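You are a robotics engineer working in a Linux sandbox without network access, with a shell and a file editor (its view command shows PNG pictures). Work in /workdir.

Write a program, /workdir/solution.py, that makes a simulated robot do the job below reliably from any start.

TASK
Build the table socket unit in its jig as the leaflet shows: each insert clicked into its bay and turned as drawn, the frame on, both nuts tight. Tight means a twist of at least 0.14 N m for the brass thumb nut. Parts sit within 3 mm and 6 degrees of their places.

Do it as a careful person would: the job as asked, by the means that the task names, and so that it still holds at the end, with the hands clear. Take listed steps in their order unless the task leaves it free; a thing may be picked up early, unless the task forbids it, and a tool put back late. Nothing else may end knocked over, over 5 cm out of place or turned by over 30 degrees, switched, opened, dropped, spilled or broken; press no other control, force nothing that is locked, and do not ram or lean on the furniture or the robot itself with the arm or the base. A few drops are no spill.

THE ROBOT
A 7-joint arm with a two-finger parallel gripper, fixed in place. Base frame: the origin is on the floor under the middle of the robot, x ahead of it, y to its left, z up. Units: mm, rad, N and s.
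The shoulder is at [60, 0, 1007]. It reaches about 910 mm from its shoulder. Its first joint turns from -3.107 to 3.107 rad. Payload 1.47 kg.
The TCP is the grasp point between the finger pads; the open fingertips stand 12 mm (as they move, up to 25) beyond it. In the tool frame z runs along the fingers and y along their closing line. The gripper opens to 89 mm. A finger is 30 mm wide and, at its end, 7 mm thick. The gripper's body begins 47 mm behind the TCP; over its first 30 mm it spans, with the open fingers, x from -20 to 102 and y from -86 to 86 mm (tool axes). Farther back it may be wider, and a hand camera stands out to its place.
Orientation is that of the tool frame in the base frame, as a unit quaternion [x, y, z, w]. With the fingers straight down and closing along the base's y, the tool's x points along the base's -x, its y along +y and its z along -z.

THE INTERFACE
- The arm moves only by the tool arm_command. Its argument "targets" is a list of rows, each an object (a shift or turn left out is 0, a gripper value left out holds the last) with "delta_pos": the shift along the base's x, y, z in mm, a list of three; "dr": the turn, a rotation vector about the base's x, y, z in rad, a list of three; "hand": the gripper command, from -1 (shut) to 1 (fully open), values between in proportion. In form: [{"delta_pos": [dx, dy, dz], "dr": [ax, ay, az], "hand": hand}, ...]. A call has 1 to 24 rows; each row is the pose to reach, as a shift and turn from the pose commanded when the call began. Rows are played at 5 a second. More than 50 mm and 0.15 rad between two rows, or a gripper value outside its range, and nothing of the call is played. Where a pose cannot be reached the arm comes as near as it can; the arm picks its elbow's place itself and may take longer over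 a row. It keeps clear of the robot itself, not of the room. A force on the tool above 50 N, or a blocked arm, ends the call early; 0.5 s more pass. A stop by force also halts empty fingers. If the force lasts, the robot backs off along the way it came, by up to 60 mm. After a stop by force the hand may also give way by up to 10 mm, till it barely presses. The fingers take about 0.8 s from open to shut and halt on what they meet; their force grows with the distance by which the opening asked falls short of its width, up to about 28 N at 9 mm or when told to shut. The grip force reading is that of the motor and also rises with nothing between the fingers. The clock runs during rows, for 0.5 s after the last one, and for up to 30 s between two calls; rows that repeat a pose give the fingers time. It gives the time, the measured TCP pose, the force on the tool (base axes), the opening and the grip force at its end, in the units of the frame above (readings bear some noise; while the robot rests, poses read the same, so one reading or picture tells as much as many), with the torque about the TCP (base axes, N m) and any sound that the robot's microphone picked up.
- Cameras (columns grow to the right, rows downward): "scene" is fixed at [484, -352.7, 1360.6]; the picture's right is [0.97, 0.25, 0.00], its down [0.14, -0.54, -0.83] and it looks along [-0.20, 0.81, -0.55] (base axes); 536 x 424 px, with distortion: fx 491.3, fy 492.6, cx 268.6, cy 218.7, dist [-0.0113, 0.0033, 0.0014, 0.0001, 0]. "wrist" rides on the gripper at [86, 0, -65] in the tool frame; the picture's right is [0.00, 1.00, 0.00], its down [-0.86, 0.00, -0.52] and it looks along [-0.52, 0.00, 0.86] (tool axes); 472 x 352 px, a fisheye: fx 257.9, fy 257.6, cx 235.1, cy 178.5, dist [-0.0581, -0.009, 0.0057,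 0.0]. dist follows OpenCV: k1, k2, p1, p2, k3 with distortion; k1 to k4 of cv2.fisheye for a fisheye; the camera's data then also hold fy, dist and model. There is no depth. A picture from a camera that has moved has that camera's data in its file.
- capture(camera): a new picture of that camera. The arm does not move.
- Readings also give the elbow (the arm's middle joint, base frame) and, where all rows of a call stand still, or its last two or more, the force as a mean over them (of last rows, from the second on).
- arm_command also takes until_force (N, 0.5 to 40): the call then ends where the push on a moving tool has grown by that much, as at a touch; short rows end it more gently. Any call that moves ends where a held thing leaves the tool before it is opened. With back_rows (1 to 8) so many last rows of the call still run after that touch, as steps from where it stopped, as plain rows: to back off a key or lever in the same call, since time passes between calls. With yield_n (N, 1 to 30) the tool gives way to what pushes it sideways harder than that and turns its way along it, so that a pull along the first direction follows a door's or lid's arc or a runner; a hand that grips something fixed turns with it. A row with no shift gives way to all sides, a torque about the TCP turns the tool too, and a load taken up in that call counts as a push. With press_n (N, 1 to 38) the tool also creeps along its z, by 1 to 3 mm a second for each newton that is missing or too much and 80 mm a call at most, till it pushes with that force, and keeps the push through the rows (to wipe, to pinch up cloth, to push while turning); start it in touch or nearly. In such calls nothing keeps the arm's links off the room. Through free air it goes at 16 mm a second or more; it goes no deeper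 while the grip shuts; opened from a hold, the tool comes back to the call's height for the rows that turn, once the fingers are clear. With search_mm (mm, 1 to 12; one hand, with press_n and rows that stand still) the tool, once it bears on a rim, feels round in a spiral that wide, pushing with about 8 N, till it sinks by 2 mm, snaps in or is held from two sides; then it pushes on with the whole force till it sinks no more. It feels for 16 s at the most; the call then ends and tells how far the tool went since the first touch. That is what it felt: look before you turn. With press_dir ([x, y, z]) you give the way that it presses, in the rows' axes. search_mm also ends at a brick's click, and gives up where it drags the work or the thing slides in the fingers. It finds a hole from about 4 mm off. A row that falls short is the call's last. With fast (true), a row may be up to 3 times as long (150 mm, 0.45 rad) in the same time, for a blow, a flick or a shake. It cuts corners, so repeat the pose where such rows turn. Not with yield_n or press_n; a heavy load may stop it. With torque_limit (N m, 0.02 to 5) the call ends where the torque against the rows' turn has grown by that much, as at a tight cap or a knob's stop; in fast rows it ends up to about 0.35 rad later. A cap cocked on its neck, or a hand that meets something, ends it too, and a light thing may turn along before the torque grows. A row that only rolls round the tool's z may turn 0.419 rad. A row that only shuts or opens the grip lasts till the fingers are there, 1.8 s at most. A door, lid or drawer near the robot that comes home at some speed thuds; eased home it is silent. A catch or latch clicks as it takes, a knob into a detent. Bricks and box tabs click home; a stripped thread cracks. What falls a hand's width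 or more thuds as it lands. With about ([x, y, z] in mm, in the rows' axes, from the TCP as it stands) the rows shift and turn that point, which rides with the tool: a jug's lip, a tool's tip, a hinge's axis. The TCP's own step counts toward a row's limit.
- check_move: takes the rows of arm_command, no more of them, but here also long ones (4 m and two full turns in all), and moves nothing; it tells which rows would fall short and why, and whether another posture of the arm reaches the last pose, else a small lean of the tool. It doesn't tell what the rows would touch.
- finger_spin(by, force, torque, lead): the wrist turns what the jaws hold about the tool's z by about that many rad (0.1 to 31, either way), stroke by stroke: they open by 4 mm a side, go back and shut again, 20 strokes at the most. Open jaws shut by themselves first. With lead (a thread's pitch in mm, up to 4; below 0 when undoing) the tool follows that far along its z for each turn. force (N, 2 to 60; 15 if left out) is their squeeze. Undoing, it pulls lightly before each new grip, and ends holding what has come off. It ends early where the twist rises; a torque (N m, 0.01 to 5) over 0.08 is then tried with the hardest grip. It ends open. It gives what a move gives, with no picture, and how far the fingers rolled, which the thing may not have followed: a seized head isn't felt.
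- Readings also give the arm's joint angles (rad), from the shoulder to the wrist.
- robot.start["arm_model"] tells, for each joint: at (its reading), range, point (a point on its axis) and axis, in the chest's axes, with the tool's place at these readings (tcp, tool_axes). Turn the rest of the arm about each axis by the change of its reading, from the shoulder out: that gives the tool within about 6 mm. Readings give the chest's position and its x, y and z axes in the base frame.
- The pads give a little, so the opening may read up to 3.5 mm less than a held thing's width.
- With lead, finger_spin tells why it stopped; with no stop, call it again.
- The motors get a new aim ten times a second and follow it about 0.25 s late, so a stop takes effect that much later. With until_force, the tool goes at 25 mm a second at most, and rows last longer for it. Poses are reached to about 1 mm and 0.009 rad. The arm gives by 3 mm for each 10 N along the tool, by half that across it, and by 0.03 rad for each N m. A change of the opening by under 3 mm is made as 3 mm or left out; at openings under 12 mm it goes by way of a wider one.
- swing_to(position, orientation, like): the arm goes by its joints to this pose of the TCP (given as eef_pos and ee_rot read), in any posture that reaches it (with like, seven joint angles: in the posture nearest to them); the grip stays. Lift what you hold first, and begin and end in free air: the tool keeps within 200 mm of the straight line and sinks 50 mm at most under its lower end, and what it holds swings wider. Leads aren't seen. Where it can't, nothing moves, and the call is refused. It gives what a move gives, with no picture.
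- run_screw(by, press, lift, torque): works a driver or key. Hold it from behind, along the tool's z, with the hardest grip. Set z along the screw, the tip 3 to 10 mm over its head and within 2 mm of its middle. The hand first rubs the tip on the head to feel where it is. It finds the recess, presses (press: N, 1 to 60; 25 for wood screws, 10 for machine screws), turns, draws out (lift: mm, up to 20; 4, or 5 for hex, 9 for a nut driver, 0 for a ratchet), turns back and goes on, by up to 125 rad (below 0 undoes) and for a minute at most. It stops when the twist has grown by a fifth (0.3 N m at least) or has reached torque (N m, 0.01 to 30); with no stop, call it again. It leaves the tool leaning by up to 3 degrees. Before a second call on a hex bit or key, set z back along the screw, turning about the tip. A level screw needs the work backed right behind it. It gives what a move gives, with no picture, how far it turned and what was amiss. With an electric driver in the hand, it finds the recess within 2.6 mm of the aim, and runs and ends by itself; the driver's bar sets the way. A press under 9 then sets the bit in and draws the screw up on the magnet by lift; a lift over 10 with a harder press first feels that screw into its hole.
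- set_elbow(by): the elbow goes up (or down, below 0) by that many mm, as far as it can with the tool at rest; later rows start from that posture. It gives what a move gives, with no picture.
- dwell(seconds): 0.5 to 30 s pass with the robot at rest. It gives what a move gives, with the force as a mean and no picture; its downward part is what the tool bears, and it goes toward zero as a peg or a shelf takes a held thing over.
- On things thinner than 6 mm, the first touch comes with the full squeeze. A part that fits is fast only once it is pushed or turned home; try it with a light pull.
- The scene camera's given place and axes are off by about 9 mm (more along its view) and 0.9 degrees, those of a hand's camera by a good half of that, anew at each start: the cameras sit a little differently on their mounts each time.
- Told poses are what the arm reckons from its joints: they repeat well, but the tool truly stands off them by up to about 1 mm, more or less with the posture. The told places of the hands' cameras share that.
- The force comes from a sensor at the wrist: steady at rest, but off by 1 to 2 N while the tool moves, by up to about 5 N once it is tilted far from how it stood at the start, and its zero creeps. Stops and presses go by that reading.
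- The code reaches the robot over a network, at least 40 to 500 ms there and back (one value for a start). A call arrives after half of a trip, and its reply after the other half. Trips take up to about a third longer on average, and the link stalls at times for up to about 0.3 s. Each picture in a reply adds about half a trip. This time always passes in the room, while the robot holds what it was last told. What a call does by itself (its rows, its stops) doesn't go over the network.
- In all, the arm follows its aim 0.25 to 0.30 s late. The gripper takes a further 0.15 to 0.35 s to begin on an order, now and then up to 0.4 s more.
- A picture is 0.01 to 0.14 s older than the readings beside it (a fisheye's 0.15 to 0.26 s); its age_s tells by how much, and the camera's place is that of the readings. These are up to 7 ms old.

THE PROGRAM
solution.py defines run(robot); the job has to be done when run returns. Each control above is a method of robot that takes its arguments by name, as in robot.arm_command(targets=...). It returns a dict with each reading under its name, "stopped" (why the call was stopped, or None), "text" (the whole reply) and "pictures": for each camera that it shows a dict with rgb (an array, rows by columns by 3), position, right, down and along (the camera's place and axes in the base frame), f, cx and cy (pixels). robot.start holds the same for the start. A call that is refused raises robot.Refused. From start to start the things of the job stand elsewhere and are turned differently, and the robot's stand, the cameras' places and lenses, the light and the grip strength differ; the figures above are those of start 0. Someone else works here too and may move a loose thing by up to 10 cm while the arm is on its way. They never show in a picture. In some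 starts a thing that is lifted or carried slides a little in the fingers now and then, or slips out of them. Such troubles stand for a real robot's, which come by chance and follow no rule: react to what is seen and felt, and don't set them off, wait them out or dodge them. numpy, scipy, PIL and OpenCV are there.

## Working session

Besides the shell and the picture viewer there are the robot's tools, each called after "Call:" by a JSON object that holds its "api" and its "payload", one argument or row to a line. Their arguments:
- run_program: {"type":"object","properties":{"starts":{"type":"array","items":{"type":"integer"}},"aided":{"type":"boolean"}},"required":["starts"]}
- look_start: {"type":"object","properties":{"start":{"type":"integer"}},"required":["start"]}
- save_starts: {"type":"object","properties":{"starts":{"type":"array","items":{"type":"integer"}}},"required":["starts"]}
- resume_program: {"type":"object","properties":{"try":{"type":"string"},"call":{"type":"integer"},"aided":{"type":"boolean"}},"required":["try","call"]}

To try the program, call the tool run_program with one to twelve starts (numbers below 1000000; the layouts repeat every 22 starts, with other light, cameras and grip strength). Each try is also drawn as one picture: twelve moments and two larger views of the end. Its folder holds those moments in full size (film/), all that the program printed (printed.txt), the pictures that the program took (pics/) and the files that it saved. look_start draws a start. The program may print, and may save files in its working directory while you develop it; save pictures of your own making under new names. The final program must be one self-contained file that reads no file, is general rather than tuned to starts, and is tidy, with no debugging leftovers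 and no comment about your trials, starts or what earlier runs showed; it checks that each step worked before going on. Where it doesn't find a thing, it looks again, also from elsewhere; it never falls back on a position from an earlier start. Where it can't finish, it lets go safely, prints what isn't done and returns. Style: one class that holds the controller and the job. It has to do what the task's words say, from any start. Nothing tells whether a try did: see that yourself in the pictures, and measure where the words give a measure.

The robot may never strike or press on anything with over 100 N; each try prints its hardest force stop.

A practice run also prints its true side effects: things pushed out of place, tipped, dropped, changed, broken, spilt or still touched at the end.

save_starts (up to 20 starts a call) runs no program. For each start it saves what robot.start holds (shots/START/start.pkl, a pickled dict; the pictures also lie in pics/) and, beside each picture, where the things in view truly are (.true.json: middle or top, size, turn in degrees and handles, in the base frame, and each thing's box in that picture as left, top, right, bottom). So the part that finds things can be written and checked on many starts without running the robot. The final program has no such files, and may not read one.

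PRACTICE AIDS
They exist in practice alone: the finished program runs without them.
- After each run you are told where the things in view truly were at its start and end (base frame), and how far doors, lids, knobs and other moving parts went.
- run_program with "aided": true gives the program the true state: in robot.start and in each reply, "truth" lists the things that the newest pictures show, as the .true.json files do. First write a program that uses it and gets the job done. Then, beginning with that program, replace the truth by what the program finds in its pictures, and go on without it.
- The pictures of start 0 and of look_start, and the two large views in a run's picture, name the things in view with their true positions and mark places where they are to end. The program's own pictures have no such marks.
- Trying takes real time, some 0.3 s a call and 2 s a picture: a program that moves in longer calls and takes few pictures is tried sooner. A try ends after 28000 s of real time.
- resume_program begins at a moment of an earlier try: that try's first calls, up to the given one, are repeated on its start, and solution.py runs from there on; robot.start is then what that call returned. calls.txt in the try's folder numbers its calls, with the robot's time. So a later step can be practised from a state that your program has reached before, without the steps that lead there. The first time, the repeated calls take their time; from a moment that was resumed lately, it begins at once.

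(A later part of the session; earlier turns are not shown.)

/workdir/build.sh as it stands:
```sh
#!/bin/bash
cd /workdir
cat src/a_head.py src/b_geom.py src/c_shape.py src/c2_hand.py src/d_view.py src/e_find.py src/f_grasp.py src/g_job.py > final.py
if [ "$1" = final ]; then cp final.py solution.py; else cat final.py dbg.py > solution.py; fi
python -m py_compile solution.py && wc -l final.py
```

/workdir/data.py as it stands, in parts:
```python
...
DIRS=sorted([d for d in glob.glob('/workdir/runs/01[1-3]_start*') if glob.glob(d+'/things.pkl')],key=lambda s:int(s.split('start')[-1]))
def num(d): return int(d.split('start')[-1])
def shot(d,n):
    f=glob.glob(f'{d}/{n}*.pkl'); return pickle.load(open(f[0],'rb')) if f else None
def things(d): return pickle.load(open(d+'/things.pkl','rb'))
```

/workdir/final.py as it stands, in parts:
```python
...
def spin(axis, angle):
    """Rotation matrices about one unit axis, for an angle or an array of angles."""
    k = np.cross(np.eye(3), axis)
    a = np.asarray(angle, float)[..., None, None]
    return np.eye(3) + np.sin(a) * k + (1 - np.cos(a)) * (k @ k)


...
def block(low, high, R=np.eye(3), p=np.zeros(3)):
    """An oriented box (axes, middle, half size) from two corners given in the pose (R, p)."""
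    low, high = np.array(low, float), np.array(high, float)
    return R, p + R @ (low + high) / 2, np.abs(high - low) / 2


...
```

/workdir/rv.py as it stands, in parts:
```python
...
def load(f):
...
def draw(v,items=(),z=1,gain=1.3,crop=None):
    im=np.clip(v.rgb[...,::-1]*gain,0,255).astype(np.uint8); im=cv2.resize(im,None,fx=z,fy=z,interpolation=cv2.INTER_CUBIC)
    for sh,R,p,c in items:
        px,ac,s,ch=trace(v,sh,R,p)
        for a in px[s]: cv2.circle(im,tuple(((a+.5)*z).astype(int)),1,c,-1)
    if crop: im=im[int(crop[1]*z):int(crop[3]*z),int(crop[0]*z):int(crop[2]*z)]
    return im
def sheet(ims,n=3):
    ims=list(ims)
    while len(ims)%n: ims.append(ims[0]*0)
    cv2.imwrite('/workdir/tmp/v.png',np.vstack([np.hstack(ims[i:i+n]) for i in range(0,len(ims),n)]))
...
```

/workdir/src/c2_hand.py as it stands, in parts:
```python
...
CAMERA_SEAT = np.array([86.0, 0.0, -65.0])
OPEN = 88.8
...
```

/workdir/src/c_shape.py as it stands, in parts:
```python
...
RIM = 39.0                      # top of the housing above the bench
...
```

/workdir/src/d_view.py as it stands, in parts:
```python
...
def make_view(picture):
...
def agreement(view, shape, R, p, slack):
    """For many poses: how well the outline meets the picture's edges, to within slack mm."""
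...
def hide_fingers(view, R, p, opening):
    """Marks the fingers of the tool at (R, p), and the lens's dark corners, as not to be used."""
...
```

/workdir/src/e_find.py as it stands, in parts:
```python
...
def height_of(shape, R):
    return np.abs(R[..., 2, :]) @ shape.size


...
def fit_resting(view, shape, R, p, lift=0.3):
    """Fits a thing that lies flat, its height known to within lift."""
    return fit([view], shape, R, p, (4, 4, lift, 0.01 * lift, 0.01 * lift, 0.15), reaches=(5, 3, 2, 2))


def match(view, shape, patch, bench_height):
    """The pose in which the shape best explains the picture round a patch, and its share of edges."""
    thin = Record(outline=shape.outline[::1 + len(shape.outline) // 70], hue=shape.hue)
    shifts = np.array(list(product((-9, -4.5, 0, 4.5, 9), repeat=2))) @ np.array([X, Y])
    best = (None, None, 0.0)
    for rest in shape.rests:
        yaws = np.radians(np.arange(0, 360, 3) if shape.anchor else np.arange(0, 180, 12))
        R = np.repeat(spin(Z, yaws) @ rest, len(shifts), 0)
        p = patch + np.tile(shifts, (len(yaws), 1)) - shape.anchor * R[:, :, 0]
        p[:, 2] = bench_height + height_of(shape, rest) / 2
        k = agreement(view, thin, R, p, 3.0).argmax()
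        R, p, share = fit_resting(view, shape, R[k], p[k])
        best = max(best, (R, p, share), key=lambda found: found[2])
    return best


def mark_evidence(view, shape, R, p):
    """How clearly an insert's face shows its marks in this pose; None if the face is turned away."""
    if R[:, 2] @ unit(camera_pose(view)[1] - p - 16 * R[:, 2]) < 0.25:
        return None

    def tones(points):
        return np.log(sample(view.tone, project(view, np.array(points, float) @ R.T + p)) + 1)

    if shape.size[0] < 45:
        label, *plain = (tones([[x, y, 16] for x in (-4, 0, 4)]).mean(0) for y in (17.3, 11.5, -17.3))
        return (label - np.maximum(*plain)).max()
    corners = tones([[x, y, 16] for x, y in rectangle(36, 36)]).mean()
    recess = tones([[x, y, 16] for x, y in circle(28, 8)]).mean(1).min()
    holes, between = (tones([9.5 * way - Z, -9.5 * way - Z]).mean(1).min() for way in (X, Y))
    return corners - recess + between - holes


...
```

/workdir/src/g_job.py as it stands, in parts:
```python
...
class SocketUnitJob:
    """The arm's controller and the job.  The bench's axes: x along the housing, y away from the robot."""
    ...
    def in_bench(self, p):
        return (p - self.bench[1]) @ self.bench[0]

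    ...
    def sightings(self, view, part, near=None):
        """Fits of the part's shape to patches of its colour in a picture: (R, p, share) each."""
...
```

```bash
cd /workdir && sed -n 360,700p src/g_job.py
```

```text
    def near_board(self, part):
        if part.shape is not NUT or self.board.p is None:
            return False
        return bool((np.abs((part.p - self.board.p) @ self.board.R)[:2] < BOARD.size[:2] / 2 + 14).all())

    def locate(self, part):
        """A close look that leaves the part's pose, and for an insert the way its marks face, known."""
        for _ in range(8):
            if part.p is None:
                self.search(part)
            before, stance = part.p, self.viewpoint(part)
            if stance is not None:
                self.travel(stance)
                view = self.look()
                self.follow_others(view, part)
            if stance is None or not self.find_near(view, part, 0.68):
                part.absent, part.p = part.absent[-2:] + [before], None
            elif np.linalg.norm(part.p - before) < 25:
                self.ground.append(self.in_bench(part.p)[:2].tolist())
                part.absent, part.read = [], True
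                if self.near_board(part):
                    part.p = fit_resting(view, NUT, part.R, part.p, 5.0)[1]
                if part.shape.size[2] == 32:
                    part.R, part.read = read_marks(view, part.shape, part.R, part.p)
                return
        raise RuntimeError(f'the {part.name} is not to be seen clearly')

    # -------------------------------------------------------------- picking up and setting down

    def waiting_height(self, stances):
        """How far above a low stance the hand waits, clear of anything that lies on the bench."""
        return np.maximum(self.bench[1][2] + 72 - stances[..., 2], 30)

    def best_grasp(self, part, grasps):
        """The grasp with the most room and ease, given the opening to come down with; None if none goes."""
        stances = np.array([grasp.stance for grasp in grasps])
        above = raised(stances, self.waiting_height(stances))
        top = raised(stances, self.bench[1][2] + CRUISE - stances[:, 2])
        ease = postures(self.arm, np.concatenate([stances, top]))[1].reshape(2, -1).min(0)
        usable = (ease > 0.1) & (np.minimum(self.room(above, OPEN, part), self.room(top, OPEN, part)) > 2)
        best, least = None, np.inf
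        for k, spare in product(np.flatnonzero(usable), FINGER_ROOMS):
            grasp = grasps[k]
            cost = grasp.cost - min(ease[k], 0.5)
            if cost - 0.1 * min(spare, 6) < least:
                way = np.linspace(stances[k], above[k], 4)
                gap = self.room(way, grasp.width + 2 * spare, part).min()
                cost -= 0.1 * min(gap, spare, 6)
                if gap > 1.2 and cost < least:
                    best, least = Record(**{**vars(grasp), 'opening': grasp.width + 2 * spare}), cost
        return best

    def still_holding(self):
        """False, with the part taken to be somewhere under the hand, once it has left the fingers."""
        if abs(self.reading['grip_width'] - self.held.width + 1) < 4.5 and 'left' not in (self.reading['stopped'] or ''):
            return True
        self.let_go(OPEN)
        return False

    def let_go(self, opening):
        """Opens the fingers; the part is taken to be where it was held."""
        part, load = self.held.part, self.held.load
        R, p = self.tool()
        part.R, part.p, self.held = R @ load.R, p + R @ load.p, None
        part.p[2] = min(part.p[2], self.bench[1][2] + height_of(part.shape, part.R) / 2)
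        self.grip(opening)

    def pick(self, part, grasp):
        """Takes the part, after a last look from just above it; False if it was not there or not caught."""
        self.travel(raised(grasp.stance, self.waiting_height(grasp.stance)))
        view = self.look()
        self.follow_others(view, part)
        R, p, share = fit_resting(view, part.shape, part.R, part.p, 1.5 if self.near_board(part) else 0.3)
        turn = 0.0 if part.shape is NUT else turn_of(R @ part.R.T)[2]
        stance = np.array([*(p + spin(Z, turn) @ (grasp.stance[:3] - part.p)), grasp.stance[3] + turn, grasp.stance[4]])
        if share < 0.45 or np.linalg.norm(p - part.p) > 6 or self.room(stance[None], grasp.opening, part)[0] < 0:
            return False
        part.R, part.p = spin(Z, turn) @ part.R, p
        self.grip(grasp.opening)
        near = raised(stance, 6.0)
        if not (self.feel_down(near) and self.feel_down(stance)):
            self.rise(45)
            self.grip(OPEN)
            return False
        self.grip(0)
        if abs(self.reading['grip_width'] - grasp.width + 1) > 3.5:
            self.grip(grasp.opening)
            self.rise(45)
            self.grip(OPEN)
            return False
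        R, p = self.tool()
        planned = pose_of(stance)[0]
        load = Record(shape=part.shape, R=planned.T @ part.R, p=(part.p - p) @ R * [1, 0, 1])
        self.held, part.p = Record(part=part, load=load, width=grasp.width, opening=grasp.opening), None
        return True

    def carrying(self, R, p, yaw):
        """The stance, heading about yaw, that brings the held part to the pose (R, p)."""
        stance = stance_of(R @ self.held.load.R.T, p)
        stance[:3] -= pose_of(stance)[0] @ self.held.load.p
        return stance

    def free_stance(self, tilt, avoid):
        """Where to set the held part down with this tilt: on free bench, ready for its next grasp."""
        part, load, (_, _, level) = self.held.part, self.held.load, self.bench[1]
        hull = cv2.convexHull(np.array(self.ground, np.float32))
        spots = np.array([self.on_bench(x, y) for x, y in product(range(-400, 401, 20), range(-220, 201, 20))
                          if cv2.pointPolygonTest(hull, (x, y), True) > -10])
        now, half = self.stance(), part.shape.size / 2
        yaws = now[3] + np.radians(np.arange(-180, 180, 15))
        spot, yaw = np.repeat(spots, len(yaws), 0), np.tile(yaws, len(spots))
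        R = tool_axes(yaw, tilt)
        lying = R @ load.R
        middle = spot + height_of(part.shape, lying)[:, None] / 2 * Z
        gap = clearance(lying, middle, [block(-half, half)], self.obstacles(), 45.0)
        stances = np.column_stack([middle - R @ load.p, yaw, np.full(len(yaw), tilt)])
        cost = (np.linalg.norm(stances[:, :2] - now[:2], axis=1) / 150 + 0.3 * np.abs(yaw - now[3]) - gap / 15
                + np.abs(np.linalg.norm((spot - self.arm.points[0])[:, :2], axis=1) - 500) / 200)
        for at in avoid:
            cost += 5 * (np.linalg.norm(stances[:, :2] - at[:2], axis=1) < 60)
        order = np.array([k for k in np.argsort(cost) if gap[k] > 10], int)
        fallback = None
        for batch in np.array_split(order, len(order) // 150 + 1):
            if not len(batch):
                break
            low = stances[batch]
            top = raised(low, level + CRUISE - low[:, 2])
            ease = postures(self.arm, np.concatenate([low, top]))[1].reshape(2, -1).min(0)
            room = np.min([self.room(low, self.held.width + 16), self.room(top, OPEN),
                           self.room(raised(low, self.waiting_height(low)), OPEN)], 0)
            for k in batch[(ease > 0.25) & (room > 7)][:30]:
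                turns = [np.eye(3)] if part.shape is NUT else [np.eye(3), spin(Z, np.pi)]
                fallback = stances[k] if fallback is None else fallback
                if all(self.best_grasp(part, working_grasps(part.shape, lying[k] @ turn, middle[k])) for turn in turns):
                    return stances[k]
        if fallback is None:
            raise RuntimeError(f'there is no room to set the {part.name} down')
        return fallback

    def set_down(self, tilt):
        tried = []
        for _ in range(4):
            stance = self.free_stance(tilt, tried)
            tried.append(stance)
            if not self.travel(raised(stance, self.waiting_height(stance) + 12)):
                return
            self.follow_others(self.look(), None)
            if self.room(stance[None], self.held.width + 16, load=self.box_of(self.held.load))[0] > 2:
                self.feel_down(raised(stance, 5.0), 3.0)
                if not self.reading['stopped']:
                    self.feel_down(raised(stance, -2.5), 2.5, 1.5)
                if not self.still_holding():
                    return
                if self.stance()[2] < stance[2] + 10:
                    self.let_go(self.held.width + 16)
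                    self.rise(self.waiting_height(stance))
                    self.grip(OPEN)
                    return
        raise RuntimeError(f'the {self.held.part.name} cannot be set down')

    def fetch(self, part):
        """Ends with the part in the fingers as it is to be fitted; on the way it is moved or stood up."""
        for _ in range(16):
            self.locate(part)
            ready = part.read and not self.near_board(part)
            grasp = ready and self.best_grasp(part, working_grasps(part.shape, part.R, part.p))
            grasp = grasp or self.best_grasp(part, shifting_grasps(part.shape, part.R, part.p))
            if not grasp:
                self.make_room(part)
            elif self.pick(part, grasp):
                if grasp.purpose == 'fit':
                    return
                self.set_down(grasp.later_tilt)
        raise RuntimeError(f'the {part.name} cannot be picked up')

    def make_room(self, part):
        """Moves the nearest part that can be moved out of the fingers' way."""
        box = self.box_of(part)
        others = [(gap_between(*box, *self.box_of(other)), k, other) for k, other in enumerate(self.loose())
                  if other is not part and other is not self.board]
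        for gap, _, other in sorted(others):
            if gap < 60:
                self.locate(other)
                grasp = self.best_grasp(other, shifting_grasps(other.shape, other.R, other.p))
                if grasp:
                    if self.pick(other, grasp):
                        self.set_down(grasp.later_tilt)
                    return
        raise RuntimeError(f'there is no room to take hold of the {part.name}')

    # -------------------------------------------------------------- building

    def install(self, part, fasten):
        for _ in range(6):
            self.fetch(part)
            if fasten(part):
                part.done = True
                print(f'{part.name}: fitted')
                return
            if self.held:
                self.set_down(stance_of(self.held.load.R.T, np.zeros(3))[4])
        raise RuntimeError(f'the {part.name} does not go in')

    def home_of(self, part, bottom):
        """The part's pose in the unit, its underside at this height, turned as suits the hand."""
        p = self.on_bench(self.sense * part.x, 0, bottom + part.shape.size[2] / 2)
        if part.shape.size[0] == 22 and part.shape is not NUT:
            return self.bench[0] @ spin(Z, np.pi * (self.sense < 0)), p
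        turns = np.radians(np.arange(0, 360, 30 if part.shape is NUT else 180))
        poses = self.bench[0] @ spin(Z, turns)
        stances = np.array([self.carrying(R, p, 0) for R in poses])
        joints = postures(self.arm, stances)[0]
        return poses[np.abs(joints[:, 6]).argmin()], p

    def check_hold(self):
        """Sees how the part sits in the fingers now; False if it has slid too far to be fitted."""
        view, load, (R, p) = self.look(), self.held.load, self.tool()
        pad = np.array([0, 0, finger_reach(self.held.width) - 5])
        slides = np.array(list(product(range(-10, 11, 2), range(-4, 9, 2), np.radians(range(-20, 21, 4)))))
        turn = spin(Y, slides[:, 2])
        Rs, ps = R @ turn @ load.R, p + (pad + turn @ (load.p - pad) + slides[:, :2] @ np.array([X, Z])) @ R.T
        score = agreement(view, load.shape, Rs, ps, 1.5) - np.linalg.norm(slides * [1, 1, 25], axis=1) / 150
        k = score.argmax()
        Rn, pn, share = fit([view], load.shape, Rs[k], ps[k], (2, 0.3, 2, 0.005, 0.05, 0.005), R, (3, 2, 2))
        pitch, slide = turn_of(R.T @ Rn @ load.R.T)[1], ((pn - p) @ R - load.p) * [1, 0, 1]
        self.last_hold = (share, pitch, slide)
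        if share > 0.5 and (np.linalg.norm(slide) > 1.5 or abs(pitch) > 0.03):
            load.R, load.p = spin(Y, pitch) @ load.R, load.p + slide
        lean = abs(stance_of(load.R.T, np.zeros(3))[4])
        depth = finger_reach(self.held.width) - load.p[2] + load.shape.size[2] / 2
        return share > 0.3 and lean < 0.1 and 3 < depth < 12

    def bring_over(self, part, bottom):
        """Carries the part over its place and checks the hold; gives the stance for that underside height."""
        home = self.home_of(part, bottom)
        stance = self.carrying(*home, 0)
        if self.travel(raised(stance, self.bench[1][2] + CRUISE - stance[2])) and self.check_hold():
            return self.carrying(*home, 0)
        return None

    def lower_into(self, stance, free):
        """Lowers the part to a stance, exactly lined up from `free` above it; gives the height left."""
        for height in (free + 8, free + 2):
            if not self.feel_down(raised(stance, height), 4.0):
                return self.stance()[2] - stance[2]
        self.settle(raised(stance, free + 1.5), 0.45)
        self.feel_down(stance, 5.0, 1.5)
        return self.stance()[2] - stance[2]

    def feel_in(self, stance, free):
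        """Lowers the part; where it bears on a rim, tries again round about.  True once it is down."""
        for x, y in ((0, 0), (0, 0), (1.5, 0), (-1.5, 0), (0, 1.5), (0, -1.5), (2, 2), (-2, -2), (2, -2), (-2, 2)):
            left = self.lower_into(stance + [*(self.bench[0] @ [x, y, 0]), 0, 0], free)
            if not self.still_holding():
                return False
            if left < 1.5:
                return True
            self.rise(free + 10 - left)
            if not self.check_hold():
                break
        self.rise(25)
        return False

    def mark_placed(self, part, bottom):
        part.R, part.p = self.bench[0], self.on_bench(self.sense * part.x, 0, bottom + part.shape.size[2] / 2)
        part.placed = True

    def seat_insert(self, part):
        stance = self.bring_over(part, RIM)
        if stance is None:
            return False
        tip = finger_reach(self.held.width)
        lowest = (RIM if part.shape.hollow else SEATED_TOP) + 1.5
        depth = min(self.in_bench(stance[:3])[2] - tip - lowest, 17.5)
        if not self.feel_in(raised(stance, -depth), depth + 2):
            return False
        self.let_go(self.held.width + 8)
        self.mark_placed(part, SEATED_TOP - 32)
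        self.rise(20)
        self.click_home(part, stance[3])
        self.rise(30)
        self.grip(OPEN)
        return True

    def click_home(self, part, yaw):
        """Pushes on the insert's face with the fingertips till it clicks."""
        self.grip(31 if part.shape.hollow else 0)
        tip = finger_reach(self.reading['grip_width'])
        seated = np.array([*self.on_bench(self.sense * part.x, 0, SEATED_TOP + tip), yaw, 0])
        for force in (30, 36, 38):
            self.settle(raised(seated, 14.0), 1.0)
            self.feel_down(seated, 5.0, 2.0)
            self.reading = self.robot.arm_command(targets=[dict(delta_pos=[0, 0, 0])] * 12, press_n=force, yield_n=3)
            clicked, proud = 'snap' in self.reading['text'], self.stance()[2] - seated[2]
            self.rise(10)
            if clicked and proud < 2 or force == 38 and proud < 0.5:
                return
        raise RuntimeError(f'the {part.name} does not click home')

    def seat_frame(self, part):
        stance = self.bring_over(part, RIM - 1)
        if stance is None:
            return False
        if not self.feel_in(raised(stance, 0.5), STUD_TOP - RIM + 2):
            return False
        self.let_go(self.held.width + 12)
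        self.mark_placed(part, RIM)
        self.rise(45)
        self.grip(OPEN)
        return True

    def screw_nut(self, nut):
        stance = self.bring_over(nut, NUT_START - 0.5)
        if stance is None or not self.feel_in(stance, STUD_TOP - NUT_START + 2):
            return False
        start, self.held = self.stance()[2], None
        self.mark_placed(nut, SEATED_TOP)
        for _ in range(6):
            self.reading = self.robot.finger_spin(by=25, force=15, torque=0.2, lead=0.8)
            if 'rose to the torque' in self.reading['text']:
                break
        else:
            raise RuntimeError(f'the {nut.name} does not get tight')
        self.rise(40)
        self.grip(OPEN)
        return True

    def stand_clear(self):
        try:
            if self.held:
                self.set_down(stance_of(self.held.load.R.T, np.zeros(3))[4])
        except (RuntimeError, self.robot.Refused):
            self.feel_down(raised(self.stance(), -CRUISE), 3.0)
            self.grip(self.reading['grip_width'] + 14)
        self.rise(max(self.bench[1][2] + 170 - self.stance()[2], 0))


def run(robot):
    SocketUnitJob(robot).run()
```

```bash
cd /workdir && cat dbg.py rv.py data.py t_find.py; ls runs; ls runs/013_start6 | head -50
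```

```text
"""development wrapper: logs and saves pictures; appended to the program for practice runs only"""
import functools, pickle, time
np.set_printoptions(suppress=True, linewidth=220, precision=2)
_J = SocketUnitJob
_log = open('log.txt', 'w')
_depth = [0]
def _say(*a): print(' ' * _depth[0] + ' '.join(str(x) for x in a), file=_log, flush=True)
def _fmt(job, a):
    if isinstance(a, Record):
        if hasattr(a, 'name'): return a.name.split()[0]
        if hasattr(a, 'purpose'): return f'{a.purpose}{_fmt(job, a.stance)}o{a.opening}'
        return '.'
    if isinstance(a, np.ndarray) and a.shape == (5,):
        b = job.in_bench(a[:3]); return '(%.1f %.1f %.1f|%.1f %.1f)' % (*b, np.degrees(wrap(a[3] - bearing(job.bench[0][:, 0]))), np.degrees(a[4]))
    if isinstance(a, (float, np.floating)): return '%.2f' % a
    if isinstance(a, (list, tuple, np.ndarray)) or callable(a): return '.'
    return str(a)
def _part(job, part):
    if part.p is None: return part.name.split()[0] + ' None'
    R = job.bench[0].T @ part.R
    return '%s %s z%s y%s s%.2f' % (part.name.split()[0], job.in_bench(part.p).round(1), R[:, 2].round(2), R[:, 1].round(2), part.share)
def _wrap(name):
    f = getattr(_J, name)
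    @functools.wraps(f)
    def g(self, *a, **k):
        _depth[0] += 1
        try: r = f(self, *a, **k)
        finally: _depth[0] -= 1
        extra = ''
        if name in ('locate', 'search'): extra = _part(self, a[0]) + f' read={a[0].read}'
        if name == 'find_near': extra = _part(self, a[1])
        if name == 'identify': extra = '\n' + '\n'.join('      ' + _part(self, p) for p in a[1])
        if name == 'check_hold': extra = 'share %.2f pitch %.1f slide %s' % (self.last_hold[0], np.degrees(self.last_hold[1]), self.last_hold[2]) + f' load {self.held.load.p}'
        if name in ('measure_housing', 'find_jig', 'find_leaflet'): extra = f'{self.bench[1]} {np.degrees(bearing(self.bench[0][:, 0])):.2f} mount {self.mount[:3]} {np.degrees(self.mount[3:])} sense {self.sense} fixtures {len(self.fixtures)}'
        if name == 'find_leaflet' and self.fixtures: extra += f' {self.in_bench(self.fixtures[1][1])}'
        if name in ('travel', 'feel_down', 'lower_into', 'pick', 'click_home', 'set_down', 'screw_nut'):
            l = self.reading; extra = f"at{_fmt(self, self.stance())} F{l['force']} w{l['grip_width']}" + (f" q{np.array(l['joint angles'])}" if name == 'travel' else '')
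        _say(f"[{self.robot.n} t{self.reading['clock']:.0f}]", name, *[_fmt(self, x) for x in a], '->', _fmt(self, r), extra)
        return r
    setattr(_J, name, g)
for _n in ('find_jig find_leaflet measure_housing identify search locate find_near pick set_down travel feel_down lower_into check_hold click_home '
           'screw_nut seat_frame seat_insert straighten_arm make_room let_go free_stance').split() + list(globals().get('EXTRA', ())):
    if hasattr(_J, _n): _wrap(_n)
_look = _J.look
def _look2(self):
    v = _look(self)
    s = {k: x for k, x in self.__dict__.items() if k not in ('robot',)}
    s['reading'] = {k: x for k, x in self.reading.items() if k != 'pictures'}
    s['parts_'] = [(p.name, p.R, p.p, p.share, p.placed) for p in self.parts + [self.board]]
    s['held_'] = self.held and (self.held.part.name, self.held.load.R, self.held.load.p, self.held.width)
    for k in ('parts', 'inserts', 'frame', 'nuts', 'board', 'held', 'arm'): s.pop(k, None)
    pic = dict(self.robot.last['pictures']['wrist']); pic['rgb'] = cv2.imencode('.png', pic['rgb'])[1]
    pickle.dump(dict(pic=pic, truth=self.robot.last.get('truth'), state=s), open('v%04d.pkl' % self.robot.n, 'wb'))
    _say(f'[{self.robot.n}] look')
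    return v
_J.look = _look2
class _Spy:
    def __init__(s, r): s.r, s.n, s.start, s.Refused = r, 0, r.start, r.Refused
    def __getattr__(s, name):
        def f(**k):
            s.last = getattr(s.r, name)(**k); s.n += 1
            t = [x for x in s.last['text'].split('\n') if x.split(':')[0] not in ('clock', 'eef_pos', 'ee_rot', 'force', 'mean force', 'moment', 'grip_width', 'finger_force', 'joint angles', 'elbow', 'chest position', 'chest axes', "joints allow a turn about the tool's z of")]
            if name != 'capture' and (t or 'press_n' in k): _say(f'   <{s.n} {name}>', s.last['eef_pos'], s.last['force'], s.last['grip_width'], [x[:170] for x in t])
            return s.last
        return f
def run(robot):
    t = time.process_time(); job = _J(_Spy(robot)); job.run()
    print('clock', job.reading['clock'], 'calls', job.robot.n, 'cpu', round(time.process_time() - t))
"""replay helpers"""
from data import *
globals().update(load_src())
START=pickle.load(open('/workdir/shots/0/start.pkl','rb'))
class Fake:
    start=START; Refused=KeyError
def rundir(r): return glob.glob(f'/workdir/runs/{r}')[0]
def load(f):
    s=pickle.load(open(f,'rb')); pic=dict(s['pic']); pic['rgb']=cv2.imdecode(pic['rgb'],1)
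    job=SocketUnitJob(Fake); st=s['state']
    for k,v in st.items():
        if not k.endswith('_'): setattr(job,k,v)
    by={p.name:p for p in job.parts+[job.board]}
    for n,R,p,sh,pl in st['parts_']: by[n].R,by[n].p,by[n].share,by[n].placed=R,p,sh,pl
    if st['held_']:
        n,R,p,w=st['held_']; job.held=Record(part=by[n],load=Record(shape=by[n].shape,R=R,p=p),width=w,opening=w+16)
    v=make_view(pic); v.mount=job.mount; hide_fingers(v,*job.tool(),job.reading['grip_width'])
    job.look=lambda *a,**k:v; v.rgb=pic['rgb']; job.by={k.split()[0]:p for k,p in by.items()}
    return job,v,s['truth']
def at(r,n): return load(f'{rundir(r)}/v{n:04d}.pkl')
def draw(v,items=(),z=1,gain=1.3,crop=None):
    im=np.clip(v.rgb[...,::-1]*gain,0,255).astype(np.uint8); im=cv2.resize(im,None,fx=z,fy=z,interpolation=cv2.INTER_CUBIC)
    for sh,R,p,c in items:
        px,ac,s,ch=trace(v,sh,R,p)
        for a in px[s]: cv2.circle(im,tuple(((a+.5)*z).astype(int)),1,c,-1)
    if crop: im=im[int(crop[1]*z):int(crop[3]*z),int(crop[0]*z):int(crop[2]*z)]
    return im
def sheet(ims,n=3):
    ims=list(ims)
    while len(ims)%n: ims.append(ims[0]*0)
    cv2.imwrite('/workdir/tmp/v.png',np.vstack([np.hstack(ims[i:i+n]) for i in range(0,len(ims),n)]))
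if __name__=='__main__':
    import sys
    ims=[]
    for n in sys.argv[2].split(','):
        job,v,tr=at(sys.argv[1],int(n)); it=[(p.shape,p.R,p.p,(255,0,255)) for p in job.loose()]
        if job.held: R,p=job.tool(); it.append((job.held.load.shape,R@job.held.load.R,p+R@job.held.load.p,(0,255,255)))
        ims.append(draw(v,it if len(sys.argv)>3 else ())); cv2.putText(ims[-1],n,(5,20),0,.7,(0,255,255),2)
    sheet(ims,min(3,len(ims)))
import glob,pickle,numpy as np
np.set_printoptions(suppress=True,linewidth=200,precision=2)
def load_src(*names):
    g={}
    exec(compile(''.join(open(f).read() for f in ['/workdir/final.py']),'src','exec'),g); return g
DIRS=sorted([d for d in glob.glob('/workdir/runs/01[1-3]_start*') if glob.glob(d+'/things.pkl')],key=lambda s:int(s.split('start')[-1]))
def num(d): return int(d.split('start')[-1])
def shot(d,n):
    f=glob.glob(f'{d}/{n}*.pkl'); return pickle.load(open(f[0],'rb')) if f else None
def things(d): return pickle.load(open(d+'/things.pkl','rb'))
from data import *
globals().update(load_src())
import time,sys
CAL=pickle.load(open('tmp/cal.pkl','rb'))
SH={n:s for n,s,_ in INSERTS}; SH.update({'face frame':FRAME,'brass thumb nut':NUT,'nut board':BOARD})
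CAMR=np.array([[0,1,0],[-0.8557,0,-0.5175],[-0.5175,0,0.8557]]).T
def mask(v):
    R=v.axes@CAMR.T; hide_fingers(v,R,v.place-R@CAMERA_SEAT,OPEN)
IM=[]
for d in DIRS[int(sys.argv[1]):int(sys.argv[2])]:
    T=things(d); mount,Rh,ph=CAL[num(d)]; ph=ph-39*Z
    V=[make_view(shot(d,n)['pic']) for n in ('s0','s1','s2')]
    for v in V: v.mount=mount; mask(v)
    IM.append(V[1].tone*(0.4+0.6*V[1].clear[...,None])*1.5); t0=time.time(); line=[]
    for name,sh in SH.items():
        out=[]
        for v in V:
            under=camera_pose(v)[1]*[1,1,0]+ph*Z
            P=patches(v,sh,Rh,under,330); L=(P-ph)@Rh
            ok=(abs(L[:,0])<480)&(abs(L[:,1])<260)
            for b in (block((-157,-37,0),(157,37,5),Rh,ph),block((-127,-30,0),(127,30,39),Rh,ph)): ok&=~covered(v,b,P)
            P=P[ok][:5]
            for q in P:
                R,p,s=match(v,sh,q,ph[2])
                if R is None: continue
                e=min(np.linalg.norm(p-t['centre']) for k,t in T.items() if k.startswith(name))
                out.append((s,e,(p-ph)@Rh))
        good=[o for o in out if o[1]<8]; bad=[o for o in out if o[1]>=8]
        g=max(good,key=lambda o:o[0]) if good else (0,0); b=max(bad,key=lambda o:o[0]) if bad else (0,0,np.zeros(3))
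        line.append(f"{name[:3]} {g[0]:.2f}/{b[0]:.2f}"+(f"{b[2].round().astype(int).tolist()}e{b[1]:.0f}" if b[0]>g[0]-.2 else ''))
    print(num(d),round(time.time()-t0),' '.join(line),flush=True)

if sys.argv[1]=='0': cv2.imwrite('tmp/v.png',np.clip(np.hstack([IM[0],IM[4],IM[5]])[...,::-1],0,255).astype(np.uint8))
002_start1
004_start1
005_start1
006_start6
007_start6
008_start6
009_start6
010_start6
011_start0
011_start13
011_start16
011_start2
011_start3
011_start5
012_start1
012_start11
012_start14
012_start16
012_start17
012_start19
012_start20
012_start4
012_start7
012_start8
013_start6
calls.txt
film
film.png
log.txt
pics
printed.txt
solution.py
v0004.pkl
v0006.pkl
v0008.pkl
v0010.pkl
v0012.pkl
v0014.pkl
v0016.pkl
v0019.pkl
v0022.pkl
v0030.pkl
v0032.pkl
v0038.pkl
v0045.pkl
v0047.pkl
v0053.pkl
v0071.pkl
v0073.pkl
v0079.pkl
v0100.pkl
v0102.pkl
v0108.pkl
v0115.pkl
v0117.pkl
v0124.pkl
v0131.pkl
v0133.pkl
v0139.pkl
v0159.pkl
v0161.pkl
v0167.pkl
v0174.pkl
v0177.pkl
v0179.pkl
v0181.pkl
v0183.pkl
v0185.pkl
v0187.pkl
v0189.pkl
v0191.pkl
v0193.pkl
v0195.pkl
v0197.pkl
v0199.pkl
```

View /workdir/start0/pics/000_scene.png

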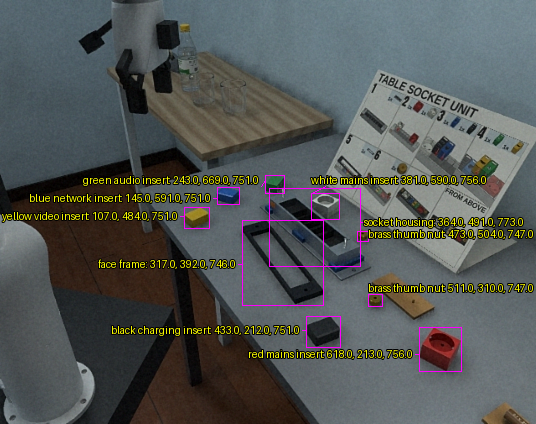

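```bash
cd /workdir && python rv.py 013_start6 6,4,8,174,207,167 o; ls runs/012_start1; python -c "
import pickle
T=pickle.load(open('runs/012_start1/things.pkl','rb'))
for k,v in T.items(): print(k,v)
"
```

```text
c0.pkl
c1.pkl
c2.pkl
c3.pkl
calls.txt
film
film.png
p_black_charging_insert.pkl
p_blue_network_insert.pkl
p_brass_thumb_nut0.pkl
p_brass_thumb_nut1.pkl
p_face_frame.pkl
p_green_audio_insert.pkl
p_red_mains_insert.pkl
p_white_mains_insert.pkl
p_yellow_video_insert.pkl
pics
printed.txt
s0.pkl
s1.pkl
s2.pkl
scene.pkl
solution.py
things.pkl
face frame {'name': 'face frame', 'centre': [347.0, 188.0, 746.0], 'size': [252.0, 58.0, 12.0], 'yaw': 130.0, 'tilt': 0, 'foot_top_z': [740.0, 752.0]}
white mains insert {'name': 'white mains insert', 'centre': [386.0, 283.0, 756.0], 'size': [45.0, 45.0, 32.0], 'yaw': -121.0, 'tilt': 0, 'foot_top_z': [740.0, 772.0]}
black charging insert {'name': 'black charging insert', 'centre': [581.0, 126.0, 751.0], 'size': [22.0, 45.0, 32.0], 'yaw': 44.0, 'tilt': 90, 'foot_top_z': [740.0, 762.0]}
blue network insert {'name': 'blue network insert', 'centre': [343.0, 638.0, 751.0], 'size': [22.0, 45.0, 32.0], 'yaw': 74.0, 'tilt': 90, 'foot_top_z': [740.0, 762.0]}
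yellow video insert {'name': 'yellow video insert', 'centre': [392.0, 551.0, 751.0], 'size': [22.0, 45.0, 32.0], 'yaw': -33.0, 'tilt': 90, 'foot_top_z': [740.0, 762.0]}
green audio insert {'name': 'green audio insert', 'centre': [536.0, 389.0, 751.0], 'size': [22.0, 45.0, 32.0], 'yaw': -140.0, 'tilt': 90, 'foot_top_z': [740.0, 762.0]}
red mains insert {'name': 'red mains insert', 'centre': [620.0, 306.0, 756.0], 'size': [45.0, 45.0, 32.0], 'yaw': -110.0, 'tilt': 0, 'foot_top_z': [740.0, 772.0]}
brass thumb nut0 {'name': 'brass thumb nut', 'centre': [510.0, 24.0, 747.0], 'size': [22.0, 22.0, 14.0], 'yaw': 3.0, 'tilt': 0, 'foot_top_z': [740.0, 754.0]}
brass thumb nut1 {'name': 'brass thumb nut', 'centre': [705.0, 236.0, 747.0], 'size': [22.0, 22.0, 14.0], 'yaw': 135.0, 'tilt': 0, 'foot_top_z': [740.0, 754.0]}
socket housing {'name': 'socket housing', 'centre': [470.0, 315.0, 773.0], 'size': [250.0, 56.0, 57.0], 'yaw': -45.0, 'tilt': 0, 'foot_top_z': [745.0, 802.0]}
leaflet {'name': 'leaflet', 'centre': [738.0, 398.0, 873.0], 'size': [420.0, 193.0, 265.0], 'yaw': -43.0, 'tilt': 0, 'foot_top_z': [740.0, 1005.0]}
nut board {'name': 'nut board', 'centre': [665.0, 163.0, 747.0], 'size': [110.0, 50.0, 15.0], 'yaw': -45.0, 'tilt': 0, 'foot_top_z': [740.0, 755.0]}
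leaking brown cell {'name': 'leaking brown cell', 'centre': [831.0, -88.0, 762.0], 'size': [65.0, 16.0, 16.0], 'yaw': -45.0, 'tilt': 0, 'foot_top_z': [754.0, 770.0]}
cell rest {'name': 'cell rest', 'centre': [831.0, -88.0, 750.0], 'size': [100.0, 50.0, 20.0], 'yaw': -45.0, 'tilt': 0, 'foot_top_z': [740.0, 759.0]}
```

View /workdir/tmp/v.png

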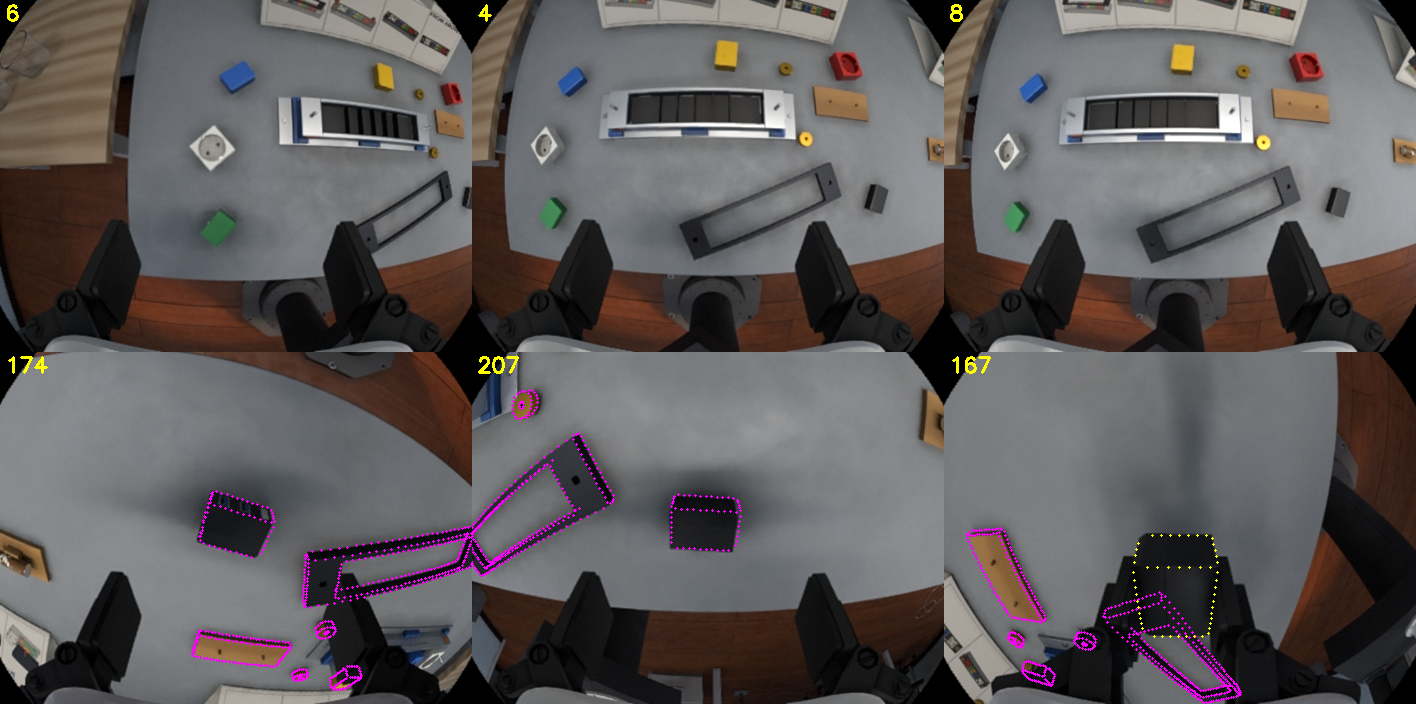

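```bash
cd /workdir && grep -E "travel" runs/013_start6/log.txt | sed -E 's/ -> True at\([^)]*\) F\[[^]]*\]//' | cut -c1-130 | head -34; python - <<'E'
import pickle
s=pickle.load(open('shots/0/start.pkl','rb')); print(s['arm_model']['range'])
E
```

```text
 [3 t8] travel (-0.0 -130.0 280.0|90.0 31.0) w88.8 q[ 0.62 -0.33  0.31  2.42  0.05  0.5   0.11]
[5 t11] travel (-220.0 -130.0 280.0|90.0 31.0) w88.8 q[ 0.58  0.06  0.87  2.   -0.56  0.73  1.  ]
[7 t14] travel (40.0 -130.0 280.0|90.0 31.0) w88.8 q[ 0.59 -0.31  0.28  2.4   0.07  0.5   0.05]
[9 t17] travel (300.0 -130.0 280.0|90.0 31.0) w88.8 q[ 0.53 -0.12 -0.22  2.19  0.38  0.61 -0.74]
 [11 t23] travel (45.0 0.0 135.0|0.0 0.0) w88.8 q[ 0.81  0.59  0.05  1.48 -0.03  1.07  1.65]
 [13 t27] travel (0.0 -25.0 135.0|90.0 0.0) w88.8 q[ 0.66  0.55  0.34  1.59 -0.21  1.04  0.27]
 [15 t31] travel (-45.0 0.0 135.0|-180.0 0.0) w88.8 q[ 0.58  0.73  0.6   1.38 -0.43  1.16 -1.13]
 [18 t41] travel (0.0 10.0 135.0|-50.0 0.0) w88.8 q[ 1.02  0.65 -0.13  1.39  0.09  1.11  2.53]
 [21 t51] travel (0.0 10.0 135.0|-130.0 0.0) w88.8 q[ 0.43  0.77  0.72  1.37 -0.52  1.19 -2.03]
 [25 t63] travel (0.0 0.0 71.7|0.0 0.0) w50.0 q[ 0.91  0.67  0.01  1.55 -0.    0.92  1.7 ]
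 [29 t87] travel (244.4 90.6 108.6|29.9 15.0) w88.8 q[ 0.64  0.9  -0.04  1.1  -0.2   0.98  0.98]
 [31 t92] travel (257.9 94.1 72.0|101.6 12.0) w88.8 q[ 0.33  0.98  0.32  1.11 -0.21  0.9  -0.39]
 [37 t104] travel (282.3 -64.5 84.0|117.1 12.0) w44.8 q[-0.02  0.52  0.46  1.88 -0.1   0.66 -0.82]
 [44 t116] travel (275.4 -51.1 109.1|119.9 0.0) w88.8 q[ 0.12  0.57  0.4   1.65 -0.26  0.97 -0.7 ]
 [46 t120] travel (280.5 -58.7 75.3|116.6 0.0) w88.8 q[ 0.13  0.61  0.37  1.7  -0.27  0.9  -0.64]
 [52 t132] travel (72.8 0.0 128.0|-180.0 -0.0) w44.8 q[ 0.33  0.66  0.62  1.53 -0.42  1.08 -1.31]
 [70 t164] travel (-259.7 -45.5 109.3|179.9 0.0) w88.8 q[ 0.95  0.88  0.61  1.22 -0.49  1.19 -0.79]
 [72 t168] travel (-250.5 -45.6 75.4|-139.2 0.0) w88.8 q[ 0.87  0.93  0.7   1.28 -0.6   1.14 -1.46]
 [78 t180] travel (-72.8 -0.0 128.0|-180.0 -0.1) w44.8 q[ 0.59  0.74  0.63  1.41 -0.45  1.14 -1.07]
 [99 t215] travel (-130.0 -18.1 83.8|134.9 45.0) w88.8 q[ 0.29  0.74  0.83  2.14  0.03 -0.17 -0.8 ]
 [101 t220] travel (-212.2 62.3 72.0|124.8 12.0) w88.8 q[ 1.08  0.98  0.18  1.08 -0.13  0.89 -0.16]
 [107 t233] travel (-135.9 -123.4 84.0|139.6 12.0) w44.8 q[ 0.84  0.33  0.34  2.15 -0.03  0.49 -0.46]
 [114 t246] travel (-146.7 -113.1 104.4|134.9 0.0) w88.8 q[ 0.96  0.41  0.29  1.88 -0.15  0.87 -0.25]
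 [116 t250] travel (-150.0 -111.2 72.0|139.8 -35.0) w88.8 q[ 1.2   1.    0.21  0.99 -0.34  1.75 -0.25]
 [123 t264] travel (-124.0 -133.3 84.0|140.3 55.0) w44.8 q[ 0.31  0.36  0.79  2.33  2.2   0.39 -2.82]
 [130 t278] travel (-147.8 -113.5 107.8|134.9 0.0) w88.8 q[ 1.05  0.4   0.18  1.88 -0.1   0.87 -0.29]
 [132 t284] travel (-140.2 -120.5 78.1|50.6 0.0) w88.8 q[ 1.2   0.42  0.01  1.94 -0.    0.78  1.11]
 [138 t295] travel (-12.3 0.2 128.0|90.0 -0.0) w22.4 q[ 0.92  0.6   0.03  1.49 -0.02  1.05  0.16]
 [158 t328] travel (304.0 -126.4 104.3|149.9 0.0) w88.8 q[ 0.28  0.36  0.08  1.94 -0.04  0.84 -1.45]
 [160 t333] travel (311.1 -131.3 72.0|71.9 0.0) w88.8 q[ 0.45  0.42 -0.12  1.97  0.07  0.76 -0.18]
 [166 t348] travel (299.9 -140.0 84.0|-3.5 0.0) w32.0 q[ 0.64  0.37 -0.3   2.01  0.16  0.78  1.08]
 [173 t363] travel (301.7 -149.3 104.2|-75.1 0.0) w88.8 q[ 0.77  0.33 -0.46  2.03  0.19  0.82  2.3 ]
  [176 t371] travel (-220.0 -130.0 280.0|90.0 31.0) w88.8 q[ 1.29  0.02  0.14  2.03 -0.5   0.71  0.97]
  [178 t374] travel (40.0 -130.0 280.0|90.0 31.0) w88.8 q[ 1.21 -0.33 -0.32  2.42 -0.31  0.52  0.32]
[[-3.05433, 3.05433], [-2.02458, 2.05949], [-3.05433, 3.05433], [-0.05236, 3.15905], [-3.05433, 3.05433], [-1.65806, 3.10669], [-3.05433, 3.05433]]
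```

```bash
cd /workdir && python - <<'E'
import re
s=open('src/e_find.py').read()
old=s[s.index('def match('):s.index('def mark_evidence')]
new='''def match(view, shape, patch, bench_height):
    """The pose in which the shape best explains the picture round a patch, and its share of edges."""
    thin = Record(outline=shape.outline[::1 + len(shape.outline) // 70], hue=shape.hue)
    coarse = np.array(list(product(range(-15, 16, 5), range(-15, 16, 5),
                                   range(0, 360, 4) if shape.anchor else range(0, 180, 12))))
    fine = np.array(list(product((-2, 0, 2), (-2, 0, 2), (-1.5, 0, 1.5) if shape.anchor else (-4, 0, 4))))

    def poses(grid, rest):
        R = spin(Z, np.radians(grid[:, 2])) @ rest
        p = patch + grid * [1, 1, 0] - shape.anchor * R[:, :, 0]
        p[:, 2] = bench_height + height_of(shape, rest) / 2
        return R, p

    fits = []
    for rest in shape.rests:
        likely = coarse[np.argsort(-agreement(view, thin, *poses(coarse, rest), 3.5))[:16]]
        R, p = poses((likely[:, None] + fine).reshape(-1, 3), rest)
        k = agreement(view, thin, R, p, 1.8).argmax()
        fits.append(fit_resting(view, shape, R[k], p[k]))
    return max(fits, key=lambda found: found[2])


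'''
s=s.replace(old,new); open('src/e_find.py','w').write(s)
E
./build.sh
cat > t_close.py <<'E'
from rv import *
import time,sys
CAL=pickle.load(open('tmp/cal.pkl','rb'))
CAMR=np.array([[0,1,0],[-0.8557,0,-0.5175],[-0.5175,0,0.8557]]).T
def mask(v):
    R=v.axes@CAMR.T; hide_fingers(v,R,v.place-R@CAMERA_SEAT,OPEN)
def mkjob(d):
    mount,Rh,ph=CAL[num(d)]; job=SocketUnitJob(Fake); job.mount[:]=mount; job.bench=(Rh,ph-39*Z)
    job.fixtures=[block(l,h,*job.bench) for l,h in (((-158,-38,0),(158,38,5.5)),((-125.5,-28.5,0),(125.5,28.5,RIM)))]
    return job
def getv(job,d,n):
    s=shot(d,n)
    if s is None: return None
    v=make_view(s['pic']); v.mount=job.mount; mask(v); v.rgb=s['pic']['rgb']; return v
if __name__=='__main__':
  for d in DIRS[int(sys.argv[2]):int(sys.argv[3])]:
    T=things(d); job=mkjob(d); line=[]; t0=time.time()
    for part in job.inserts+[job.frame,job.nuts[0],job.board]:
        name=part.name.replace('left','brass'); C=[t['centre'] for k,t in T.items() if k.startswith(name)]
        if sys.argv[1]=='c':
            if part is job.board: continue
            v=getv(job,d,'p_'+name.replace(' ','_')); out=job.sightings(v,part,np.array(C[0]))
        else: out=[o for n in ('s0','s1','s2') for o in job.sightings(getv(job,d,n),part)]
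        out=[(o[2],min(np.linalg.norm(o[1]-c) for c in C),job.in_bench(o[1])) for o in out]
        good=[o for o in out if o[1]<8]; bad=[o for o in out if o[1]>=8]
        g=max(good,key=lambda o:o[0]) if good else (0,0); b=max(bad,key=lambda o:o[0]) if bad else (0,0,np.zeros(3))
        line.append(f"{name[:3]} {g[0]*100:.0f}/{b[0]*100:.0f}"+(f"{b[2][:2].round().astype(int).tolist()}e{b[1]:.0f}" if b[0]>g[0]-.15 else ''))
    print(num(d),round(time.time()-t0),' '.join(line),flush=True)
E
(OMP_NUM_THREADS=1 python t_close.py c 0 16 > tmp/a.txt 2>&1 &  OMP_NUM_THREADS=1 python t_close.py s 0 16 > tmp/b.txt 2>&1; wait); cat tmp/a.txt; echo; cat tmp/b.txt
```

```text
1292 final.py
0 8 red 94/35 whi 0/37[-59, 259]e177 blu 95/53 bla 99/54 gre 76/0 yel 94/0 fac 87/35 bra 88/46
1 7 red 96/27 whi 96/31 blu 93/8 bla 99/58 gre 74/14 yel 71/0 fac 87/69 bra 0/0[0, 0]e0
2 7 red 94/40 whi 95/36 blu 92/30 bla 97/58 gre 90/0 yel 82/0 fac 85/27 bra 91/0
Traceback (most recent call last):
  File "/workdir/t_close.py", line 22, in <module>
    v=getv(job,d,'p_'+name.replace(' ','_')); out=job.sightings(v,part,np.array(C[0]))
                                                  ~~~~~~~~~~~~~^^^^^^^^^^^^^^^^^^^^^^^
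  File "src", line 883, in sightings
  File "src", line 464, in patches
AttributeError: 'NoneType' object has no attribute 'tone'

0 30 red 97/62 whi 82/63 blu 95/42 bla 96/77 gre 91/0 yel 81/52 fac 98/74 bra 97/59 nut 94/77
1 22 red 99/59 whi 88/57 blu 97/40 bla 99/76 gre 93/24 yel 97/40 fac 92/41 bra 97/52 nut 95/78
2 21 red 91/60 whi 86/62 blu 96/37 bla 93/90[-213, -113]e532 gre 90/26 yel 92/51 fac 92/52 bra 95/60 nut 92/76
3 19 red 96/59 whi 91/57 blu 93/48 bla 97/70 gre 85/0 yel 94/51 fac 93/57 bra 92/96[277, -4]e9 nut 87/76[546, -31]e303
4 18 red 95/66 whi 87/62 blu 90/32 bla 0/79[-131, 158]e392 gre 95/0 yel 96/46 fac 98/39 bra 97/56 nut 93/77
5 19 red 92/56 whi 90/57 blu 97/38 bla 95/81[-181, 234]e562 gre 92/0 yel 95/58 fac 97/72 bra 96/69 nut 94/46
7 18 red 92/76 whi 79/65[-454, -47]e421 blu 84/88[-229, 32]e9 bla 94/94[64, 75]e9 gre 95/23 yel 95/45 fac 94/47 bra 93/58 nut 94/77
8 19 red 96/60 whi 82/68[-457, -49]e530 blu 87/30 bla 99/94[-269, -59]e619 gre 92/25 yel 90/69 fac 95/46 bra 97/70 nut 92/75
11 33 red 93/64 whi 82/53 blu 91/35 bla 96/79 gre 94/47 yel 66/87[-308, 31]e11 fac 98/34 bra 97/60 nut 92/77
13 34 red 91/53 whi 95/59 blu 91/47 bla 91/73 gre 90/0 yel 93/49 fac 98/30 bra 97/55 nut 90/76[546, -31]e306
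14 25 red 92/56 whi 87/71 blu 94/47 bla 97/75 gre 91/0 yel 82/45 fac 98/71 bra 96/55 nut 89/75[545, -30]e307
16 20 red 94/61 whi 89/55 blu 95/36 bla 93/82[-272, -143]e508 gre 92/0 yel 94/51 fac 98/75 bra 94/55 nut 87/77[545, -30]e326
17 20 red 97/62 whi 98/51 blu 95/42 bla 98/76 gre 83/0 yel 92/39 fac 99/45 bra 97/51 nut 91/77[545, -32]e305
19 19 red 92/56 whi 92/65 blu 83/40 bla 99/79 gre 91/0 yel 96/49 fac 95/33 bra 97/51 nut 90/76[545, -30]e306
20 19 red 90/62 whi 92/61 blu 97/49 bla 99/80 gre 91/0 yel 96/49 fac 84/49 bra 97/49 nut 93/77
```

```bash
cd /workdir && sed -i "s/v=getv(job,d,'p_'+name.replace(' ','_')); out=job.sightings(v,part,np.array(C\[0\]))/v=getv(job,d,'p_'+name.replace(' ','_')); out=job.sightings(v,part,v.place+v.axes[:,2]*170) if v else []/" t_close.py
(OMP_NUM_THREADS=1 python t_close.py c 0 8 > tmp/a.txt 2>&1 &  OMP_NUM_THREADS=1 python t_close.py c 8 16 > tmp/b.txt 2>&1; wait); cat tmp/a.txt tmp/b.txt
python - <<'E'
from t_close import *
D={num(d):d for d in DIRS}; ims=[]
for k,n in ((0,'p_white_mains_insert'),(4,'s1'),(4,'s2'),(2,'s0'),(8,'s0'),(11,'s0')):
    job=mkjob(D[k]); v=getv(job,D[k],n); ims.append(draw(v))
    if k==4: print([(a,job.in_bench(np.array(t['centre'])).round()) for a,t in things(D[k]).items() if 'black' in a])
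sheet(ims)
E
```

```text
0 4 red 94/36 whi 0/37[-59, 259]e177 blu 95/54 bla 99/59 gre 79/0 yel 94/0 fac 87/36 bra 92/0
1 4 red 96/29 whi 96/31 blu 93/8 bla 99/56 gre 74/14 yel 71/0 fac 87/65 bra 88/60
2 4 red 94/44 whi 95/31 blu 92/28 bla 97/58 gre 90/0 yel 79/0 fac 85/27 bra 88/0
3 3 red 98/25 whi 98/35 blu 94/51 bla 97/60 gre 74/0 yel 0/0[0, 0]e0 fac 88/31 bra 85/24
4 4 red 96/42 whi 98/38 blu 95/22 bla 78/63[135, -305]e204 gre 81/0 yel 68/0 fac 87/38 bra 91/0
5 4 red 94/35 whi 91/35 blu 82/26 bla 99/70 gre 93/0 yel 95/0 fac 85/40 bra 86/0
7 4 red 95/43 whi 88/54 blu 69/33 bla 83/66 gre 90/0 yel 93/0 fac 87/50 bra 97/36
8 4 red 95/30 whi 96/35 blu 71/34 bla 95/57 gre 64/0 yel 93/0 fac 83/58 bra 92/0
11 5 red 94/27 whi 92/36 blu 71/37 bla 87/57 gre 90/0 yel 74/18 fac 73/30 bra 67/39
13 4 red 92/30 whi 94/31 blu 84/42 bla 99/52 gre 76/0 yel 95/22 fac 84/58 bra 90/0
14 5 red 94/41 whi 95/31 blu 93/45 bla 99/79 gre 91/0 yel 95/33 fac 88/48 bra 85/0
16 4 red 90/34 whi 96/59 blu 97/33 bla 99/66 gre 91/0 yel 90/0 fac 87/43 bra 88/44
17 3 red 97/35 whi 98/33 blu 97/31 bla 0/0[0, 0]e0 gre 77/32 yel 95/0 fac 87/43 bra 94/0
19 4 red 92/52 whi 96/49 blu 95/25 bla 99/86[206, -133]e156 gre 66/0 yel 64/0 fac 85/56 bra 89/0
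20 4 red 95/44 whi 90/38 blu 70/37 bla 94/59 gre 93/0 yel 96/0 fac 85/54 bra 85/0
[('black charging insert', array([ 162., -102.,   11.]))]
[('black charging insert', array([ 162., -102.,   11.]))]
```

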